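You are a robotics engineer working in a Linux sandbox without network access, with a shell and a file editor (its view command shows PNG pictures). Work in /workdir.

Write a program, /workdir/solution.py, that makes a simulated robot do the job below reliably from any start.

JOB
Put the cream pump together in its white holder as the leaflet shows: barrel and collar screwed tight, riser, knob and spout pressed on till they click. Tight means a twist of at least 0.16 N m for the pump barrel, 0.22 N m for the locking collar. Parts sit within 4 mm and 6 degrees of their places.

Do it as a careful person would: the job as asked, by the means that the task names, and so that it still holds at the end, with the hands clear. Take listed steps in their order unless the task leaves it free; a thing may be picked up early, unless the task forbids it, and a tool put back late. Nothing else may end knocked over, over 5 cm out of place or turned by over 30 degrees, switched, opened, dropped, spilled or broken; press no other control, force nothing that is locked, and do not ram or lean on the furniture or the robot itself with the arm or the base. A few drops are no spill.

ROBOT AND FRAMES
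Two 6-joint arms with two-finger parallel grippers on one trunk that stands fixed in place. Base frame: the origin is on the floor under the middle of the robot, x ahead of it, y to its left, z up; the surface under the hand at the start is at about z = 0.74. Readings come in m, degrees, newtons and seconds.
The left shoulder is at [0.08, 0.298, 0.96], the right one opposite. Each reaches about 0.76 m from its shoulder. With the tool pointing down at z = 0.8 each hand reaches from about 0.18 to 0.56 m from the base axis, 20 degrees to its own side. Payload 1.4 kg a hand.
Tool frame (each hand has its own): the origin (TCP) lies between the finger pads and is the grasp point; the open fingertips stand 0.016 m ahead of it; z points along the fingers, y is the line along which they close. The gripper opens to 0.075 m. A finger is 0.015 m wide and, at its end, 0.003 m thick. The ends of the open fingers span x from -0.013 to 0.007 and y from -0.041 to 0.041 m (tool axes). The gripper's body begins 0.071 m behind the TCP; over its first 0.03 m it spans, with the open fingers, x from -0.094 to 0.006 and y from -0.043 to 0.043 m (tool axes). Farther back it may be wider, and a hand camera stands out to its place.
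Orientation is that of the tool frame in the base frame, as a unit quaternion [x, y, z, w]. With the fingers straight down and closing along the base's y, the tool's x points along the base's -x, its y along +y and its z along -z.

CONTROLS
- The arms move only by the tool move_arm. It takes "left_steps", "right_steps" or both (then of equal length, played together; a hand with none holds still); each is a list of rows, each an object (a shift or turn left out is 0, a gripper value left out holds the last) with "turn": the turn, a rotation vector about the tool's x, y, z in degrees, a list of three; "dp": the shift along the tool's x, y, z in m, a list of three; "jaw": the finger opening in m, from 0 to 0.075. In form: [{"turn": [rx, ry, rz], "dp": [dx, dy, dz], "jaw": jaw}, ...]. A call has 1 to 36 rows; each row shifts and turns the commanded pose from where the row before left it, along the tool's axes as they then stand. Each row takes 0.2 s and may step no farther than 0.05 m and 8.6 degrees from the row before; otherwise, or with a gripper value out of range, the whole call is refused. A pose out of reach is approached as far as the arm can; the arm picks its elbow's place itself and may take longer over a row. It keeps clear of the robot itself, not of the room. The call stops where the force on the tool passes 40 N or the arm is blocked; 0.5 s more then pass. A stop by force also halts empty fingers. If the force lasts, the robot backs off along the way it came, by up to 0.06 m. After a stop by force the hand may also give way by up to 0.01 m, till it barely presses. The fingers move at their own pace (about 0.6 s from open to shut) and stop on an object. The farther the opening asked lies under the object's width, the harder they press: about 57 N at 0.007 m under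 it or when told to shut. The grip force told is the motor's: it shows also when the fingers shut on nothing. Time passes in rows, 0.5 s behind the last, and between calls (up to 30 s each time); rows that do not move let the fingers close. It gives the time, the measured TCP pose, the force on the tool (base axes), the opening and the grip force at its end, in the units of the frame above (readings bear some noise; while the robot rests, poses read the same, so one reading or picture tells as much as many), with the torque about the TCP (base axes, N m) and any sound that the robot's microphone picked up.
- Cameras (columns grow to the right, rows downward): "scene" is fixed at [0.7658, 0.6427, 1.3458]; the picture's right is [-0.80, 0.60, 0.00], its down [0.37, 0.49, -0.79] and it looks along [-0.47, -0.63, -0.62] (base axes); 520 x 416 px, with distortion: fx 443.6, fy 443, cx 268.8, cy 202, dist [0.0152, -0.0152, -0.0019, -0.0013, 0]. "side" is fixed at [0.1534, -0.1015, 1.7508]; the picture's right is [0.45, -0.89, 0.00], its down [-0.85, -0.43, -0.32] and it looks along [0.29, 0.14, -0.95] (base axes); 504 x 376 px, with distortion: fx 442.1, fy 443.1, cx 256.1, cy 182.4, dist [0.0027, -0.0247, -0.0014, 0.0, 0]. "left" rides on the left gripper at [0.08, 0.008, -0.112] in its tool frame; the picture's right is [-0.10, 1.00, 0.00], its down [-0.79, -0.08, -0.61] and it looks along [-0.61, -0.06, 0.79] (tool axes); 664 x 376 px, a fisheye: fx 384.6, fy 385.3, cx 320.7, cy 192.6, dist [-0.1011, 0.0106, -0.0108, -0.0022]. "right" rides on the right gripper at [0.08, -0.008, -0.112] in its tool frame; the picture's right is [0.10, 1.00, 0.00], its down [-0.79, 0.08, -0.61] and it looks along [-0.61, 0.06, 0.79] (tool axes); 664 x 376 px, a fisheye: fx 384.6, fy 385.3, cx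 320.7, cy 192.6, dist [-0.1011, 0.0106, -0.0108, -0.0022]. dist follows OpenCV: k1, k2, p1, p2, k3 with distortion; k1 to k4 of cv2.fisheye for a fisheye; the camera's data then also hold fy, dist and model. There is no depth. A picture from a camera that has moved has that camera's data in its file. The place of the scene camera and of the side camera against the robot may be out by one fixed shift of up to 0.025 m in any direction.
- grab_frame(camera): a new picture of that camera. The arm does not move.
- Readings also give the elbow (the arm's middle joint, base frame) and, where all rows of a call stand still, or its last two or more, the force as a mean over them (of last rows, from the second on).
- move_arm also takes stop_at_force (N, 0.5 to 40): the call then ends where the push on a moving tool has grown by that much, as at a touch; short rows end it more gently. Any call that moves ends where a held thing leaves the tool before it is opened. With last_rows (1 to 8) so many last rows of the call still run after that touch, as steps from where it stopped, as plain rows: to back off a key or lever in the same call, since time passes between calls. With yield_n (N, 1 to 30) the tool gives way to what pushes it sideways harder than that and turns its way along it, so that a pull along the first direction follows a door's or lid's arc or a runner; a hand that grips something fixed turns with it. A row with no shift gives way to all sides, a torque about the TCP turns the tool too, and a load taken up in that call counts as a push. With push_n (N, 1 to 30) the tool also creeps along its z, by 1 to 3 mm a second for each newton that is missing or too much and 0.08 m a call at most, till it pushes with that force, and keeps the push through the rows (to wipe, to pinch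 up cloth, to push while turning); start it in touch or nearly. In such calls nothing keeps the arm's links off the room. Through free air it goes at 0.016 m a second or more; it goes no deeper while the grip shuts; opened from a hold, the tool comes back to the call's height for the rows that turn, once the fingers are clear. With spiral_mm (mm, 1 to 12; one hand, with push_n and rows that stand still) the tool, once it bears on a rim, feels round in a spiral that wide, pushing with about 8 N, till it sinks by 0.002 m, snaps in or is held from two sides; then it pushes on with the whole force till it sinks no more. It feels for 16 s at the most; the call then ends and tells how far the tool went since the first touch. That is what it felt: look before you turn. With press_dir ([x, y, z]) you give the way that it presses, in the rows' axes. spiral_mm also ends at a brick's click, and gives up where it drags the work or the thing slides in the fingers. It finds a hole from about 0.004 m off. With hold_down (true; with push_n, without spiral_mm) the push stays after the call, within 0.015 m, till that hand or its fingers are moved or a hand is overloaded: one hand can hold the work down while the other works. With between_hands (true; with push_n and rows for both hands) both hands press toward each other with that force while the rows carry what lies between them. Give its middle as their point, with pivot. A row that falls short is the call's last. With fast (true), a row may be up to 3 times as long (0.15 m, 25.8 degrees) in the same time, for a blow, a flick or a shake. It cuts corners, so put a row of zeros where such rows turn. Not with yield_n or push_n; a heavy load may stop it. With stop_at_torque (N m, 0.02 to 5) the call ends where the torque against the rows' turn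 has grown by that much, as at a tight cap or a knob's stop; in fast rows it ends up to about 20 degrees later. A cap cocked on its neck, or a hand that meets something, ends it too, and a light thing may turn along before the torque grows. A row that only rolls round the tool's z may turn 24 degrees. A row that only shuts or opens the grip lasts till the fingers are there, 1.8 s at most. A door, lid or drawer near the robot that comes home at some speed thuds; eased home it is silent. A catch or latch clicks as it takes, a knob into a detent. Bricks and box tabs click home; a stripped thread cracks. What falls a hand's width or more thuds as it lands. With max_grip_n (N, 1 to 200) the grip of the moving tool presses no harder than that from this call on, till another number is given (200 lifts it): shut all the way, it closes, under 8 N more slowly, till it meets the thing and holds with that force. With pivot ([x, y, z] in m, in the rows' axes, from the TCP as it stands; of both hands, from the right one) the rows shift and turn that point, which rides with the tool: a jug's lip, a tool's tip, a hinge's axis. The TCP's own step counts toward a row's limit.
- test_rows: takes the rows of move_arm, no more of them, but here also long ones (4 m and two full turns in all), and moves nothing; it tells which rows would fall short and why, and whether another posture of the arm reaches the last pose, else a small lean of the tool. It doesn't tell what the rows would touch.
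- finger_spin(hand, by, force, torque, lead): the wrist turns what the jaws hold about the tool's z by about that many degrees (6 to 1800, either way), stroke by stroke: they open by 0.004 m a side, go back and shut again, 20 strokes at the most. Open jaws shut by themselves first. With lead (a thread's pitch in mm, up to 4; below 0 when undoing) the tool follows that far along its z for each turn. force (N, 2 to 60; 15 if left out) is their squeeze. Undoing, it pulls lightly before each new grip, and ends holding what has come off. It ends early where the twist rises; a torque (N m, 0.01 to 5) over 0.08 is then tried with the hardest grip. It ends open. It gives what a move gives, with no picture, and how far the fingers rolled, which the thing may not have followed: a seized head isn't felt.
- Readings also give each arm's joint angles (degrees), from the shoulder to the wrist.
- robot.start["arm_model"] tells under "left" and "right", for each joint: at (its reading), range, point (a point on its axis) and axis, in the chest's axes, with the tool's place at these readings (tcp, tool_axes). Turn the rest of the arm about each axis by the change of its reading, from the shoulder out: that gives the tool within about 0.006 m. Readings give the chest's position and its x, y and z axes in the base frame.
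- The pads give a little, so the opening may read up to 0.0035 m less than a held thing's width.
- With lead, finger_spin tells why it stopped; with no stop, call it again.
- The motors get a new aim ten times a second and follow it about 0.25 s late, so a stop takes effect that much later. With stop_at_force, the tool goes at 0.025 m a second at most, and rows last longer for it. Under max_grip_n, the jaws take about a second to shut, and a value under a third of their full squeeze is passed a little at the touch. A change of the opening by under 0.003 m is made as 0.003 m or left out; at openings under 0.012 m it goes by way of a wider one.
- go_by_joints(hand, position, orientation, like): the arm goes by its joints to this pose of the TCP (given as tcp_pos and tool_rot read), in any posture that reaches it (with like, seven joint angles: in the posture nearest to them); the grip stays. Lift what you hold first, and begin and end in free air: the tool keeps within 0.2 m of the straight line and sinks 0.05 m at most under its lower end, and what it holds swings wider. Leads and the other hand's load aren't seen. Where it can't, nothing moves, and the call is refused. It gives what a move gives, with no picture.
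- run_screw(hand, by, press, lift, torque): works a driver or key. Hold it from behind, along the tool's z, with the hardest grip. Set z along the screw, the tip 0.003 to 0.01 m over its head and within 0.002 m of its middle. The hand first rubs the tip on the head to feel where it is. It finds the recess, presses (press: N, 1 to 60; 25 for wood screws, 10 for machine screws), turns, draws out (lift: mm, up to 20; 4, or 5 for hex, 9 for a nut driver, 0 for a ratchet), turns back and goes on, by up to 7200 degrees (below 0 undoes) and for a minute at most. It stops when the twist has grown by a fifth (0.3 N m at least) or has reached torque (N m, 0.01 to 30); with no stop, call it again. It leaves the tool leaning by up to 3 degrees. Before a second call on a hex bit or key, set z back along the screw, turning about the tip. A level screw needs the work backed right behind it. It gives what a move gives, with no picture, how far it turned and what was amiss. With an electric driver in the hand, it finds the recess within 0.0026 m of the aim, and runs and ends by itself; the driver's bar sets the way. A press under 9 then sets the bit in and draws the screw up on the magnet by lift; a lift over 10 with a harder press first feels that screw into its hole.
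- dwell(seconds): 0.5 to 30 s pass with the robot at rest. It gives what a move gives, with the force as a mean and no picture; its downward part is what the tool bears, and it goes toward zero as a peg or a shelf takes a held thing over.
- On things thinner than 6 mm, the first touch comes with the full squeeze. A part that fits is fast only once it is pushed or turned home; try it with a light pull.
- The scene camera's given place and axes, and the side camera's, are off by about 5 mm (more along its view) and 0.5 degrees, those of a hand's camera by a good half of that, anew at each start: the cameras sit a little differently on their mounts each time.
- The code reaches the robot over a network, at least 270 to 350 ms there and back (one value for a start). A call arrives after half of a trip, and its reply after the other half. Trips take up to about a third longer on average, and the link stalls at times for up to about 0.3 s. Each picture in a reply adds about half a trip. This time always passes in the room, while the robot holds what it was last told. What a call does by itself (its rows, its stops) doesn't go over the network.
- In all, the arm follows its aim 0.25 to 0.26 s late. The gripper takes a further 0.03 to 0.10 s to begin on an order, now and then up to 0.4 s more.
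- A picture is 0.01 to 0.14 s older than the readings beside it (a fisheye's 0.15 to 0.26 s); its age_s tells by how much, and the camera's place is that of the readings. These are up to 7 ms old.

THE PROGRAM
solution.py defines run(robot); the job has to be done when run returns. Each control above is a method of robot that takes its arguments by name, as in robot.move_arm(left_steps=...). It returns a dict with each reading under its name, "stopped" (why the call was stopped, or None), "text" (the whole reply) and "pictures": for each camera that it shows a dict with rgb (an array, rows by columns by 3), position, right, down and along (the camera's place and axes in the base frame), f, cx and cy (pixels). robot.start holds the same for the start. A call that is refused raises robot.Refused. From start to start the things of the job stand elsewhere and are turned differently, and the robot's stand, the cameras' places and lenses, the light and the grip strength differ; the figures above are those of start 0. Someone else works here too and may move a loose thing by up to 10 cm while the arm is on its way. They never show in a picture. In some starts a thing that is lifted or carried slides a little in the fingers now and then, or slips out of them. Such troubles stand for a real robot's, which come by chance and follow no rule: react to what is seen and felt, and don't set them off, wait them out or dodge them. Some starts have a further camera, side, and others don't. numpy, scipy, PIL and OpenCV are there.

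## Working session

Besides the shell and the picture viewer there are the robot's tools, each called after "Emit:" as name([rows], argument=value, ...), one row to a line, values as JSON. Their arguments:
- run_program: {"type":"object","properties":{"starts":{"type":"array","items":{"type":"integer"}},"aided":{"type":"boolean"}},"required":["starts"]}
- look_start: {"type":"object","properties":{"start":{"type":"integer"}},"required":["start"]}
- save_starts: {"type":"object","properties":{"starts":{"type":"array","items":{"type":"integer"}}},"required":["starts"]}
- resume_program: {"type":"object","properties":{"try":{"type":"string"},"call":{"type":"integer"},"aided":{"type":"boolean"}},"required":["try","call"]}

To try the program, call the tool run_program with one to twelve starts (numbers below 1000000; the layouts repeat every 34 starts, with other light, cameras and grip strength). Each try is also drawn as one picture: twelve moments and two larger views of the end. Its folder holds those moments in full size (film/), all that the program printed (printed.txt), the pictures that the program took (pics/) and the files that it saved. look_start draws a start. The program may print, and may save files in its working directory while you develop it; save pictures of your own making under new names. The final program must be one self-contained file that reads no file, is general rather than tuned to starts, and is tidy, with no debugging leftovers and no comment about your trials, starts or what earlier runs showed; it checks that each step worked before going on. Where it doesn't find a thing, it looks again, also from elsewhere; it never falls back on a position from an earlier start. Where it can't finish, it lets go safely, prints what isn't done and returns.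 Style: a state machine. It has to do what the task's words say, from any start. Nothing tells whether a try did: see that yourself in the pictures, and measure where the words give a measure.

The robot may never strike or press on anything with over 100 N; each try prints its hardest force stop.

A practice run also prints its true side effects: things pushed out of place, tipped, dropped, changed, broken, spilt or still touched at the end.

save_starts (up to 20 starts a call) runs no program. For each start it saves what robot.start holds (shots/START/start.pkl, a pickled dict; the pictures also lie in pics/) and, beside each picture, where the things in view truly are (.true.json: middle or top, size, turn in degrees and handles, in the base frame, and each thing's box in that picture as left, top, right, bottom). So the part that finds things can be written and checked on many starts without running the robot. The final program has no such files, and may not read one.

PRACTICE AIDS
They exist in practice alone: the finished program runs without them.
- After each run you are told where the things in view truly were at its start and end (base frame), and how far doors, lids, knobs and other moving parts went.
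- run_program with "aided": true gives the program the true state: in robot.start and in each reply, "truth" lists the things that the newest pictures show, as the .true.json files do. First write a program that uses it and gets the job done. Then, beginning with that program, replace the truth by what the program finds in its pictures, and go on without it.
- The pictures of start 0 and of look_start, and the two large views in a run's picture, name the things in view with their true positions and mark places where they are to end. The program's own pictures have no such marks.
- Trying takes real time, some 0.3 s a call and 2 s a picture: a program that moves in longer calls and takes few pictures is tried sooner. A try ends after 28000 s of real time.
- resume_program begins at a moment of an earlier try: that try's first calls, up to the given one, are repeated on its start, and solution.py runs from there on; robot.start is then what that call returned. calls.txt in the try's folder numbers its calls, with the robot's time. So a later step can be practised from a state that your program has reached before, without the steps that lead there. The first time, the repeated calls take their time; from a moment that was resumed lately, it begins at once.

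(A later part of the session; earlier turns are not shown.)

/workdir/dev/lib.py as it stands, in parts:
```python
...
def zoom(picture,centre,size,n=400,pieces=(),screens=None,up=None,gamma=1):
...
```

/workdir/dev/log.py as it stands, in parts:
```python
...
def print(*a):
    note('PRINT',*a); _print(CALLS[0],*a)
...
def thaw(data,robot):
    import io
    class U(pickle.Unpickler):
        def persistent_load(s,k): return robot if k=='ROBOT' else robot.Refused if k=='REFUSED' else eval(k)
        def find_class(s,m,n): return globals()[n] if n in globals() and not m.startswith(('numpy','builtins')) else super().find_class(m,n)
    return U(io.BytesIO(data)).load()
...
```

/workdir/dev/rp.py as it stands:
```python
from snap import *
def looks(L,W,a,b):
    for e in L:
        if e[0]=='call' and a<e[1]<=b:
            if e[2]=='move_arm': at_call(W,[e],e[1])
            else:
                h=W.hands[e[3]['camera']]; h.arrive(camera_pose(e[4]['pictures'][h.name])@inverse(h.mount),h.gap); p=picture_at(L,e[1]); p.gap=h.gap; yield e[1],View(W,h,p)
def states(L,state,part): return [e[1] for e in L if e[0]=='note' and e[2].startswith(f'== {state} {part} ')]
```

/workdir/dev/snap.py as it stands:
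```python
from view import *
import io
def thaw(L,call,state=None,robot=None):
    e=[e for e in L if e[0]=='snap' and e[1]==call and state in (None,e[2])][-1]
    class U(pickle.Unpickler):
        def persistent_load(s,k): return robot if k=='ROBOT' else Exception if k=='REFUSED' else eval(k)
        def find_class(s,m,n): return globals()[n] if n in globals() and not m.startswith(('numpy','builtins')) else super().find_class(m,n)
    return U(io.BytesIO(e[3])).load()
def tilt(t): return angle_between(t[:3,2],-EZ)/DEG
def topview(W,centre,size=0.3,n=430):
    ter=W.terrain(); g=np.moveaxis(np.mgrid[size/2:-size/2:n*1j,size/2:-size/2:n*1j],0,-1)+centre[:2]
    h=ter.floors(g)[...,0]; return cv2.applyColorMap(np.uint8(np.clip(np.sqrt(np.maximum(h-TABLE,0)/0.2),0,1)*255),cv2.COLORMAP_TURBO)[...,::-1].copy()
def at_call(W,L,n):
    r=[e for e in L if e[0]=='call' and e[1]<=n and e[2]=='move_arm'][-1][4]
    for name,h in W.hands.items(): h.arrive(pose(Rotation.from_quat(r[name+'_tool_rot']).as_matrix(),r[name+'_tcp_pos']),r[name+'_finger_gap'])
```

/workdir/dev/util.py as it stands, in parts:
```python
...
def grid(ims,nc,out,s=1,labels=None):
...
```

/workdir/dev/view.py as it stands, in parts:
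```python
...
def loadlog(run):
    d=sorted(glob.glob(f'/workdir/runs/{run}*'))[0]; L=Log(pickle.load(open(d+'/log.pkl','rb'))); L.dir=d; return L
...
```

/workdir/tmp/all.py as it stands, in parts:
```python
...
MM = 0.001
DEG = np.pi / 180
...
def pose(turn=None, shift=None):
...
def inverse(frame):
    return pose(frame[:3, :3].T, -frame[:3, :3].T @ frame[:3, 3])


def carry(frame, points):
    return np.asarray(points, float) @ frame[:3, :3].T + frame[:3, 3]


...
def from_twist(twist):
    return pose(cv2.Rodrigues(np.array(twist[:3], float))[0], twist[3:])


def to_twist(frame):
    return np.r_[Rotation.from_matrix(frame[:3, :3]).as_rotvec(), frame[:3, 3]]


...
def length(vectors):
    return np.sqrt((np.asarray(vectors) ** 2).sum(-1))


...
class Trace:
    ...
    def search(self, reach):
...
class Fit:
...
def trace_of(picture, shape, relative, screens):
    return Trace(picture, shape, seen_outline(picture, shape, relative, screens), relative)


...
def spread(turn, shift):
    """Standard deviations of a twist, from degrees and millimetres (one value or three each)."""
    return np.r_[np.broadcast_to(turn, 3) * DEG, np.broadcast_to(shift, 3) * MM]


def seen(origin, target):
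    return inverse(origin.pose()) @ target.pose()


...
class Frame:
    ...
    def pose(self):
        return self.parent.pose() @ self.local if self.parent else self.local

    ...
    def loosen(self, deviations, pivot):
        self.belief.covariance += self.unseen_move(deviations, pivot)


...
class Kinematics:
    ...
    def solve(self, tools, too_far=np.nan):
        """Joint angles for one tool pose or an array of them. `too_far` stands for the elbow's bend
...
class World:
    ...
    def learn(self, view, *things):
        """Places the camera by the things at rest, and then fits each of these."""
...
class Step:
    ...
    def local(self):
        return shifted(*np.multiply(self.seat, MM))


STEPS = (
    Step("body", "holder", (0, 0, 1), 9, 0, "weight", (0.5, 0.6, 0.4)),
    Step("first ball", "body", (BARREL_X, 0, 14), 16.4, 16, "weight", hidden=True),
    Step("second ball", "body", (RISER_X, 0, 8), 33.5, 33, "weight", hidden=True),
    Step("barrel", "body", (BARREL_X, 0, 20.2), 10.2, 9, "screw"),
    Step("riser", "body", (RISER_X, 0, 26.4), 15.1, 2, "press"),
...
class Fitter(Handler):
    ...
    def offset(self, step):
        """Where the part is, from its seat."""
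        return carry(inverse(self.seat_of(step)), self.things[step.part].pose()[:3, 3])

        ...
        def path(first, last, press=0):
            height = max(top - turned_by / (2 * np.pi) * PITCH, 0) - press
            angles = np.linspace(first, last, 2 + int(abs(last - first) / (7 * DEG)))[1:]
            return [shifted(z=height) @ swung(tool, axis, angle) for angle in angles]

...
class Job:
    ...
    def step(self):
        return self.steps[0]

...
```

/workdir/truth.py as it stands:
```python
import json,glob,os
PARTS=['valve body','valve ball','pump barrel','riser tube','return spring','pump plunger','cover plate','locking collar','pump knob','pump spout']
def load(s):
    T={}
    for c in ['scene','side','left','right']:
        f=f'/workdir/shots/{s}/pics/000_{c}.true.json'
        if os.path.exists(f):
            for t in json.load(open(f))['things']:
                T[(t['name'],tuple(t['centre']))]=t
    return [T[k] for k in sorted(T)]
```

View /workdir/tmp/a.png

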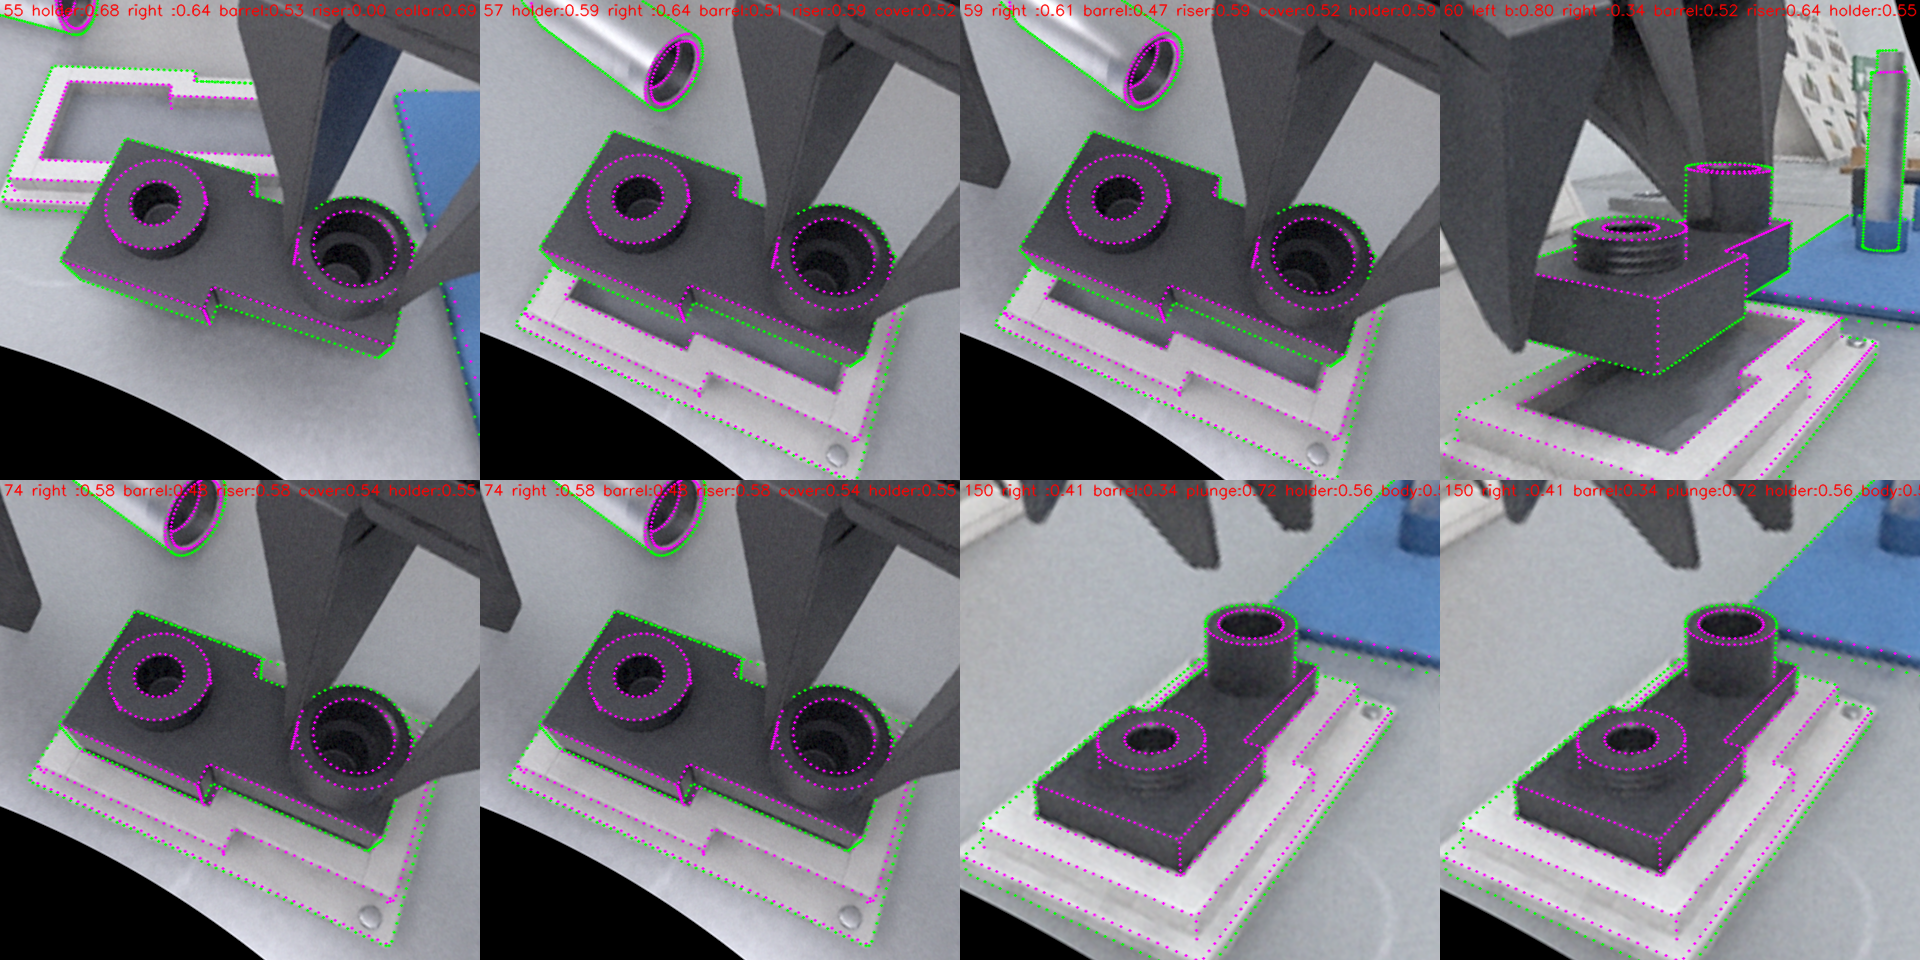

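```bash
cd /workdir/dev && cat > k2.py <<'E'
from rp import *
part=sys.argv[1]; ims=[]
for run in sys.argv[2:]:
  L=loadlog(run); n=states(L,'insert',part)[0]
  for sig in (0,3,6):
    job=thaw(L,n,'insert'); W=job.world; th=job.thing; base=W.things[job.step.base]; l0=th.local.copy()
    c,v=next(looks(L,W,n,n+10)); th.loosen(spread(sig,sig/2),th.parent.pose()); f,=W.learn(v,th)
    d=inverse(th.parent.pose())@th.pose()@inverse(l0)
    print(run,sig,'%.2f'%f.share,(to_twist(d)/spread(1,1)).round(1))
    ims.append(zoom(v.picture,carry(seen(v.camera,th),th.shape.centre),th.shape.radius*2.3,500,[(th.shape,seen(v.camera,th))],v.robot,v.camera.pose()[2,:3],0.7))
grid(ims,3,'/workdir/tmp/a.png',1)
E
python k2.py body 033_start44 033_start35
```

```text
033_start44 0 0.55 [-0.  -0.1 -0.1 -0.1  0.   0.1]
033_start44 3 0.55 [-0.  -0.3 -0.1 -0.1  0.1  0.1]
033_start44 6 0.55 [-0.  -0.3 -0.1 -0.1  0.1  0.1]
033_start35 0 0.47 [-0.3 -1.5 -0.1 -0.4 -0.   0.6]
033_start35 3 0.48 [-0.6 -2.6 -0.5  0.5 -0.2  0.7]
033_start35 6 0.47 [-0.5 -2.1 -0.4  0.1 -0.1  0.6]
```

View /workdir/tmp/a.png

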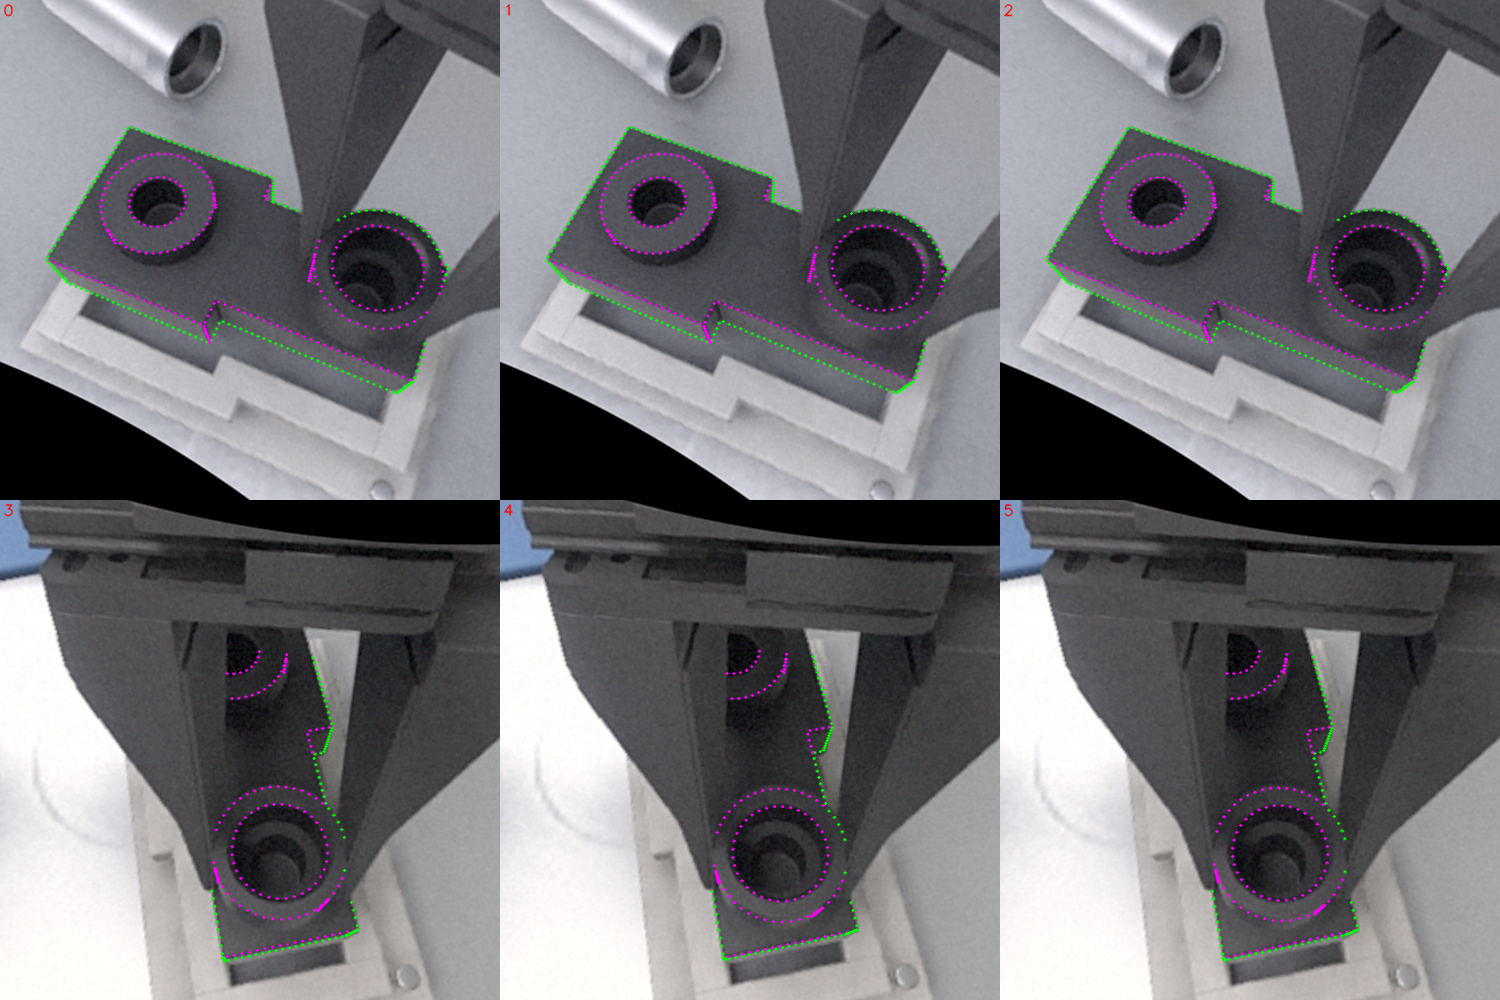

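```bash
cd /workdir/dev && cat > bench.py <<'E'
"bench.py variant runs.. : replay the offers; per part mean share and jump of the estimate per look"
from rp import *
import lib,collections
var=sys.argv[1]
if os.path.exists(f'var_{var}.py'): exec(open(f'var_{var}.py').read(),lib.__dict__)
S=collections.defaultdict(list); t0=time.process_time(); bad=[]
for run in sys.argv[2:]:
    L=loadlog(run)
    for st in STEPS:
        if 'ball' in st.part: continue
        for n in states(L,'insert',st.part)[:1]:
            end=next((e[1] for e in L if e[0]=='note' and e[1]>n and e[2].startswith('  < offer')),None)
            if not end or (run.endswith('38') and st.part=='riser'): continue
            job=thaw(L,n,'insert'); W=job.world; th=job.thing; base=W.things[st.base]; k=0; J=[]
            for c,v in looks(L,W,n,end):
                own=v.hand is th.parent
                if k==0: th.loosen(spread((0.3,2,0.3),(2,0.1,2)),th.parent.pose()); W.learn(v,th); k=1; continue
                if not own and k==1: th.doubt(2*MM/th.shape.radius/DEG,0.5); k=2
                o=job.fitter.offset(st); f=W.learn(v,base,th); j=length((job.fitter.offset(st)-o)[:2])*1e3
                if k==3: J.append(j)
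                if k==2 and not own: k=3
                S[st.part].append((f[1].share if own else np.nan,np.nan if own else f[1].share,f[0].share if f[0].expected>5 else np.nan,j if k==3 and J else np.nan))
            if J and max(J)>2: bad.append('%s %s %s'%(run[-2:],st.part,np.round(J,1)))
for p,v in S.items(): print('%-8s'%p,np.nanmean(v,0).round(3))
print(var,'%.0fs'%(time.process_time()-t0),bad)
E
cat > var_a.py <<'E'
def fit_outlines(guesses, prior):
    stiffness, covariance = np.linalg.inv(prior), prior
    parts = [slice(6 * index, 6 * index + 6) for index in range(len(guesses))]
    draws = np.random.default_rng(0).normal(size=(150, len(prior)))
    draws[0], twist = 0, np.zeros(len(prior))
    for stage in range(3):
        root = np.linalg.cholesky(covariance)
        traces = [trace_of(picture, shape, relative @ from_twist(twist[part]), screens)
                  for (picture, shape, relative, screens), part in zip(guesses, parts)]
        doubt = np.concatenate([length(trace.jacobian @ root[part]) for trace, part in zip(traces, parts)])
        reach = np.clip(2.5 * np.percentile(doubt, (80, 95, 95)[stage]), 3, 45) if len(doubt) else 3
        for trace in traces:
            trace.search(reach)
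        steps = draws[:int(reach * 5) - 14] @ root.T
        for blur in np.geomspace(max(1.2, reach / 7), 0.7, 6 if len(steps) > 1 else 3):
            information, pull = np.zeros((len(steps), *prior.shape)), np.zeros(steps.shape)
            for trace, part in zip(traces, parts):
                information[:, part, part], pull[:, part] = trace.pull(steps[:, part], blur)
            steps = np.linalg.solve(information + stiffness, (pull - stiffness @ twist)[..., None])[..., 0]
        support = np.array([trace.support(steps[:, part]) for trace, part in zip(traces, parts)])
        best = np.argmax(support.sum(0) - 0.5 * (((twist + steps) @ stiffness) * (twist + steps)).sum(1))
        for part in parts:
            twist[part] = to_twist(from_twist(twist[part]) @ from_twist(steps[best, part]))
        if reach == 3:
            break
        covariance = np.linalg.inv(stiffness + information[best] / (400, 10, 1)[stage])
    return [Fit(guess[2] @ from_twist(twist[part]), information[best, part, part], found, trace.weights.sum())
            for guess, part, found, trace in zip(guesses, parts, support[:, best], traces)]
E
R="033_start34 033_start35 033_start36 033_start37 033_start38 033_start40 033_start44 033_start46 033_start47"
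(python bench.py 0 $R > ../tmp/b0.txt 2>&1 &); python bench.py a $R > ../tmp/ba.txt 2>&1; sleep 3; cat ../tmp/b0.txt ../tmp/ba.txt | grep -v Warn
```

```text
body     [0.51  0.505 0.56  1.793]
barrel   [0.647 0.629 0.601 0.515]
riser    [0.649 0.696 0.578 0.439]
spring   [0.499 0.485 0.518 0.632]
plunger  [0.649 0.632 0.544 0.57 ]
cover    [0.646 0.701 0.677 1.93 ]
collar   [0.687 0.731 0.563 0.559]
knob     [0.562 0.653 0.587 0.337]
spout    [0.44  0.691 0.511 0.633]
0 90s ['34 plunger [3.6 0.3 0.2 0.1]', '34 cover [3.9 3.4 4.6 3.5 4.2 3.9]', '34 collar [0.4 2.8 0.3 0.4]', '35 body [1.5 2.5 1.4 0.1 1.  1.4]', '35 riser [2.9 0.3 0.5 0.3]', '35 spring [2.9 0.6 0.6 0.3 0.2 0. ]', '35 cover [5.5 0.6 0.4 0.1]', '37 body [1.4 4.  2.4 3.6 2.5 1.7]', '40 body [2.3 0.5 1.5 0.6 0.3 0.4]', '44 body [2.4 7.6 8.1 2.1 1.6 8.1]', '47 body [1.4 2.5 3.6 0.7 1.4 0.3]']
body     [0.511 0.507 0.563 1.796]
barrel   [0.647 0.629 0.601 0.506]
riser    [0.649 0.696 0.578 0.436]
spring   [0.485 0.485 0.518 0.672]
plunger  [0.649 0.632 0.545 0.579]
cover    [0.646 0.7   0.677 1.97 ]
collar   [0.688 0.731 0.562 0.677]
knob     [0.566 0.655 0.587 0.341]
spout    [0.439 0.691 0.512 0.648]
a 91s ['34 plunger [3.6 0.3 0.2 0.1]', '34 cover [3.9 3.5 4.7 3.6 4.3 4.1]', '34 collar [0.4 0.2 2.5 2.8]', '35 body [1.5 2.6 1.4 0.1 0.9 1.3]', '35 riser [2.9 0.3 0.5 0.3]', '35 spring [3.4 0.4 0.6 0.2 0.1 0.1]', '35 cover [5.9 0.3 0.2 0.1]', '37 body [1.4 3.6 2.1 3.3 3.6 1.6]', '44 body [2.5 8.1 8.1 2.1 1.7 9.3]', '47 body [1.4 2.5 3.5 0.7 1.5 0.5]']
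```

```bash
cd /workdir && wc -l src/*.py && ls dev runs 2>/dev/null | head -100
```

```text
   105 src/00_head.py
   205 src/10_shapes.py
    55 src/15_models.py
   136 src/20_camera.py
    69 src/25_fit.py
   216 src/30_belief.py
    98 src/35_hand.py
    74 src/38_terrain.py
   112 src/40_world.py
   207 src/50_arm.py
   120 src/55_grasp.py
   333 src/60_search.py
    32 src/65_steps.py
   145 src/68_plan.py
   138 src/70_cell.py
   233 src/72_join.py
   148 src/80_job.py
  2426 total
dev:
base.py
bench.py
cal1.py
cal2.py
calm.py
cmp.py
d1.py
e1.py
e2.py
e3.py
ed.py
fake.py
free.py
h1.py
hooks.py
k1.py
k2.py
lib.py
log.py
mock.py
moves.py
p1.py
p2.py
pk.py
plot.py
q1.py
q2.py
q3.py
q4.py
rd.py
refine.py
reg.py
replay.py
rp.py
s1.py
s2.py
s3.py
s4.py
s5.py
s6.py
s7.py
s8.py
show.py
sl.py
snap.py
surv.py
sv.py
sv2.py
t1.py
t10.py
t11.py
t12.py
t13.py
t14.py
t15.py
t16.py
t17.py
t18.py
t19.py
t2.py
t20.py
t21.py
t22.py
t23.py
t24.py
t25.py
t26.py
t27.py
t28.py
t3.py
t4.py
t5.py
t6.py
t7.py
t8.py
t9.py
tq.py
util.py
v1.py
var_a.py
view.py
x1.py
x2.py
x3.py
x4.py
x5.py
xb.py
xbase.py

runs:
003_start0
004_start0
004_start17
005_start0
005_start24
006_start0
007_start0
008_start0
009_start0
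```

```bash
cd /workdir && cat src/00_head.py src/15_models.py src/65_steps.py src/80_job.py
```

```text
"""Assembles the cream pump in its holder.

The hand cameras find the parts by matching the edges of their known shapes. One Kalman filter
holds the poses of all things together with the errors of the arms and of the camera mounts. A
state machine takes the parts in the leaflet's order, and checks each one before it goes on.
"""
import itertools
from dataclasses import dataclass
from functools import lru_cache

import cv2
import numpy as np
from scipy.linalg import block_diag
from scipy.spatial import ConvexHull
from scipy.spatial.transform import Rotation

MM = 0.001
DEG = np.pi / 180
TABLE = 0.74
EX, EY, EZ = np.eye(3)


# ---------------------------------------------------------------------------------------------
# Poses are 4 x 4 matrices. A twist is a small turn (3) and a shift (3) in a pose's own axes.
# ---------------------------------------------------------------------------------------------

def pose(turn=None, shift=None):
    result = np.eye(4)
    if turn is not None:
        result[:3, :3] = turn
    if shift is not None:
        result[:3, 3] = shift
    return result


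def shifted(x=0.0, y=0.0, z=0.0):
    return pose(shift=(x, y, z))


def turned(axis, angle):
    return pose(cv2.Rodrigues(np.asarray(axis, float) * angle)[0])


def inverse(frame):
    return pose(frame[:3, :3].T, -frame[:3, :3].T @ frame[:3, 3])


def carry(frame, points):
    return np.asarray(points, float) @ frame[:3, :3].T + frame[:3, 3]


def carry_all(frames, points):
    return points @ frames[:, :3, :3].transpose(0, 2, 1) + frames[:, None, :3, 3]


def from_twist(twist):
    return pose(cv2.Rodrigues(np.array(twist[:3], float))[0], twist[3:])


def to_twist(frame):
    return np.r_[Rotation.from_matrix(frame[:3, :3]).as_rotvec(), frame[:3, 3]]


def adjoint(frame):
    """Takes a twist in the axes of `frame` to the axes that `frame` is given in."""
    result = np.zeros((6, 6))
    result[:3, :3] = result[3:, 3:] = frame[:3, :3]
    result[3:, :3] = np.cross(frame[:3, 3], frame[:3, :3].T).T
    return result


def length(vectors):
    return np.sqrt((np.asarray(vectors) ** 2).sum(-1))


def unit(vectors):
    return vectors / (length(vectors)[..., None] + 1e-12)


def angle_between(a, b):
    return np.arctan2(length(np.cross(a, b)), np.dot(a, b))


def swing(a, b):
    """The shortest turn that takes direction a to direction b."""
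    return turned(unit(np.cross(a, b)), angle_between(a, b))


def heading(vector):
    return np.arctan2(vector[1], vector[0])


def wrapped(angle):
    return (angle + np.pi) % (2 * np.pi) - np.pi


def blend(start, end, share):
    return start @ from_twist(to_twist(inverse(start) @ end) * share)


def about(point, turn):
    """A turn about a point of the base frame."""
    return shifted(*point) @ turn @ shifted(*-np.asarray(point))


# The parts stand on z = 0. Holder, body and cover have x toward the riser's end.
BARREL_X, RISER_X = -29.0, 35.0

HOLDER = Shape("plain", [box(-72, 72, -42.6, 42.6, -7, 0), box(-66.8, 8.8, -38.3, 38.3, 0, 10),
                         box(8.8, 66.8, -30.2, 30.2, 0, 10)],
               [box(-55.6, -2.4, -26.7, 26.7, 0, 10), box(-2.4, 55.6, -18.7, 18.7, 0, 10)], step=3)
BODY = Shape("dark", [box(-55, -3.2, -25.9, 25.9, 0, 20.2), box(-3.2, 55, -18, 18, 0, 20.2),
                      post(32.6, 20.2, 30.4, BARREL_X), post(31.8, 20.2, 41.5, RISER_X)],
             [post(16.3, 16, 30.4, BARREL_X), post(22.7, 22, 41.5, RISER_X)])
BALL = Shape("chrome", [Sphere(14, 7)], step=1.2)
BARREL = Shape("plain", [post(41.2, 0, 85.4), post(34.1, 85.4, 101)],
               [post(34, 0, 12), post(29.5, 12, 101)])
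RISER = Shape("plain", [post(22, 0, 108.6), post(15.9, 108.6, 121.2)], [post(9.3, 0, 121.2)])
SPRING = Shape("coil", [post(24, 0, 55)])
PLUNGER = Shape("plain", [post(25.6, 0, 13.6), post(13.9, 13.6, 64.8), post(8, 64.8, 75)],
                marks=[post(25.6, 4.7, 8.8)])
COVER = Shape("plain", [box(-59.3, 60.7, -28.1, 28.1, 9.5, 12.9), box(-59.3, 60.7, -28.1, -25.3, 0, 9.5),
                        box(-59.3, 60.7, 25.3, 28.1, 0, 9.5)],
              [post(34.9, 9.5, 12.9, BARREL_X), post(23.9, 9.5, 12.9, RISER_X)])
COLLAR = Shape("dark", [post(49.5, 0, 20.4)], [post(35, 0, 16.5), post(15.4, 16.5, 20.4)])
KNOB = Shape("red", [post(28.6, 0, 14.2), post(35.3, 14.2, 22.3)])
SPOUT = Shape("dark", [post(24.4, 0, 27.4), Cylinder(10.3, (0, 0, 22), (0, -52.6, 22)),
                       Cylinder(10.3, (0, -50.6, 22), (0, -56, 15.4)), post(10.3, 7.6, 17.4, 0, -56)])

PLATE = box(-120, 120, -100, 100, -8, 0)
BOARD = Shape("blue", [PLATE], step=6)
LEFT_RESTS = Shape("plain", [post(14, 0, 16, 65, 57), post(37, 0, 8, -10, 57),
                             post(14, 0, 8, -85, 57), post(14, 0, 8, -85, 17)],
                   [post(28, 0, 8, -10, 57)])
RIGHT_RESTS = Shape("plain", [post(31, 0, 20, 0, 50), post(22, 0, 16, 75, 75),
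                              box(65, 85, 35, 41, 0, 31)])
SCREWS = Shape("plain", [post(8, -1, 0.5, 66, y) for y in (-36.6, 36.6)])
LEAFLET = Shape("plain", [Hull(rectangle(-210, 210, -96, 96, 0), rectangle(-210, 210, -2, 2, 265))],
                step=12)
CHEST = Shape("dark", [box(0, 170, -440, 440, 850, 895)], step=12)
NECK = Shape("dark", [post(100, 895, 1300)], step=12)
NEIGHBOUR = Shape("plain", [box(200, 900, -150, 150, 740, 850)], step=50)       # the work of others


def finger(side, opening=0.0):
    """The solids of one finger in the tool's axes."""
    levels = [(-6.1, 5.9, 0, 2.75, 16), (-28.7, 5.5, 0.7, 7.6, -9.8), (-39.1, 5.3, 1.6, 12.3, -21),
              (-57.4, 6, 3.2, 17.1, -34), (-95, 6.7, 3.2, 22.2, -48.5), (-95, 7.4, 4, 24.9, -62)]
    faces = [rectangle(x0, x1, side * (y0 + opening / 2), side * (y1 + opening / 2), z)
             for x0, x1, y0, y1, z in levels]
    return [Hull(a, b) for a, b in zip(faces, faces[1:])]


FINGERS = {side: Shape("dark", finger(side), step=3) for side in (-1, 1)}
FINGERTIPS = {side: finger(side)[0].skin(3.5 * MM) for side in (-1, 1)}
PALM = Shape("dark", [box(-96, 8, -56, 56, -88, -60), post(62, -200, -88, -44)], step=6)
CAMERA = Shape("dark", [box(-14, 70, -10, 10, -126, -112), box(64, 98, -20, 20, -132, -98)], step=4)
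LINKS = {1: Shape("plain", [post(90, 70, 290)], step=15),
         2: Shape("plain", [Cylinder(90, (-30, 0, 0), (-60, 0, 245))], step=12),
         3: Shape("dark", [box(-92, 34, -36, 36, -34, 106)], step=8)}
@dataclass(frozen=True)
class Step:
    """One step of the leaflet. Heights are in millimetres above the part's seat."""
    part: str
    base: str           # the thing that it goes on or in
    seat: tuple         # in the axes of the base
    clear: float        # from this height up it is clear of the rest
    low: float          # the hand lowers it to this height
    means: str          # what takes it from there to its seat: "weight", "screw" or "press"
    play: tuple = (0.15, 0.2, 0.7)      # on its seat: degrees, millimetres sideways and in height
    hidden: bool = False

    @property
    def local(self):
        return shifted(*np.multiply(self.seat, MM))


STEPS = (
    Step("body", "holder", (0, 0, 1), 9, 0, "weight", (0.5, 0.6, 0.4)),
    Step("first ball", "body", (BARREL_X, 0, 14), 16.4, 16, "weight", hidden=True),
    Step("second ball", "body", (RISER_X, 0, 8), 33.5, 33, "weight", hidden=True),
    Step("barrel", "body", (BARREL_X, 0, 20.2), 10.2, 9, "screw"),
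    Step("riser", "body", (RISER_X, 0, 26.4), 15.1, 2, "press"),
    Step("spring", "barrel", (0, 0, 10), 91, 62, "weight", hidden=True),
    Step("plunger", "barrel", (0, 0, 64.8), 36.2, 0, "weight", (2, 1, 2)),
    Step("cover", "body", (0, 0, 95), 55, 0, "weight", (5.5, 1, 3)),
    Step("collar", "barrel", (0, 0, 87.6), 52.5, 9, "screw"),
    Step("knob", "plunger", (0, 0, 65.5), 9.5, 2, "press"),
    Step("spout", "riser", (0, 0, 108.6), 12.6, 2, "press"),
)




# ---------------------------------------------------------------------------------------------
# The state machine. Each state is a method that returns the next one.
# ---------------------------------------------------------------------------------------------

class Job:
    PATIENCE = 8        # setbacks in one step
    LEGS = 12           # times that a part is set down on the way, in one step

    def __init__(self, robot):
        self.fitter, self.troubles = Fitter(robot), (Setback, robot.Refused)
        self.world, self.things = self.fitter.world, self.fitter.things
        self.steps = list(STEPS)
        self.surveys = self.setbacks = self.legs = 0
        self.arm = self.thing = self.carry = None
        self.engaged = self.fastened = False

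    @property
    def step(self):
        return self.steps[0]

    def run(self):
        state = self.start
        while state:
            try:
                state = state()
            except self.troubles as trouble:
                print(f"Setback: {trouble}.")
                self.setbacks += 1
                state = self.recover if self.setbacks <= self.PATIENCE else self.finish

    def start(self):
        self.fitter.calibrate()
        return self.survey

    def survey(self):
        """Finds all things, and looks once more from elsewhere if one is missing."""
        for _ in range(2):
            self.fitter.survey(variety=min(self.surveys, 1))
            self.surveys += 1
            if all(thing.known for thing in self.things.values()):
                break
        return self.plan

    def plan(self):
        """Chooses what to pick up next and where to bring it."""
        holder, part = self.things["holder"], self.things[self.step.part]
        for thing in (holder, part, self.things["left board"]):
            if not thing.known:
                raise Setback(f"the {thing.name} is not to be seen")
        self.fitter.refresh()
        self.thing, self.carry = choose_carry(self.world, self.step, self.fitter.seat_of(self.step))
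        self.arm = self.fitter.arms[self.carry.hand.name]
        self.legs += not self.carry.to_seat
        return self.fetch if self.legs <= self.LEGS else self.finish

    def fetch(self):
        self.fitter.pick(self.arm, self.thing, self.carry.grasp)
        return self.insert if self.carry.to_seat else self.shift

    def shift(self):
        """Sets a part down elsewhere, to get it out of the way or to take it anew."""
        self.fitter.set_down(self.arm, self.carry.goal)
        return self.plan

    def insert(self):
        self.fitter.bring(self.arm, self.carry.goal @ shifted(z=(self.step.clear + 18) * MM))
        for attempt in range(3):
            self.fitter.offer(self.arm, self.step, attempt)
            self.arm.clicked = False
            if self.fitter.lower(self.arm, self.step) or self.arm.clicked:
                return self.fasten
            self.fitter.withdraw(self.arm, self.step)
        raise Setback(f"the {self.step.part} does not go in")

    def fasten(self):
        self.engaged = True
        if self.step.means == "screw":
            self.fitter.screw(self.arm, self.step)
        elif self.step.means == "press":
            self.fitter.press(self.arm, self.step)
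        self.fastened = True
        return self.check

    def check(self):
        """Lets go, and looks whether the part sits where it belongs."""
        step, thing, fastened = self.step, self.thing, self.fastened
        if self.arm.load:
            self.arm.release(self.things[step.base])
        in_sight = self.fitter.measure(self.arm, step)
        self.engaged = self.fastened = False
        felt = fastened and step.means != "weight"
        if fastened and self.fitter.seated(step) if in_sight else felt:
            return self.advance
        sideways, height, angle = self.fitter.misfit(step)
        if not in_sight:
            thing.lose()
        elif felt or step.means != "weight" and sideways < 3.5 * MM and angle < 8 * DEG:
            return self.regrip
        thing.attach(None)
        raise Setback(f"the {step.part} is not on its seat")

    def regrip(self):
        """Takes a part that is in but not fast where it stands."""
        self.legs += 1
        hand, grasp = Planner(self.world, self.thing).in_place(self.step)
        self.arm, self.engaged = self.fitter.arms[hand.name], True
        self.fitter.grip(self.arm, self.thing, grasp)
        self.arm.clicked = False
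        return self.fasten if self.legs <= self.LEGS else self.finish

    def advance(self):
        print(f"The {self.step.part} is in place.")
        self.fitter.built.append(self.steps.pop(0))
        self.setbacks = self.legs = 0
        return self.plan if self.steps else self.finish

    def recover(self):
        if self.engaged and self.thing.known:
            return self.check
        self.engaged = self.fastened = False
        self.free_hands()
        return self.survey

    def free_hands(self):
        for arm in self.fitter.arms.values():
            if arm.load and self.engaged:
                arm.release(self.things[self.step.base])
            elif arm.load:
                self.fitter.set_down(arm, arm.origin)
            arm.back_off()

    def finish(self):
        """Leaves the hands empty and clear, and tells how far the job has got."""
        for _ in range(3):
            try:
                self.free_hands()
                for arm in self.fitter.arms.values():
                    arm.park()
                break
            except self.troubles as trouble:
                print(f"Setback: {trouble}.")
        print("Not done: " + ", ".join(step.part for step in self.steps) if self.steps else "The pump is together.")


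def run(robot):
    Job(robot).run()
```

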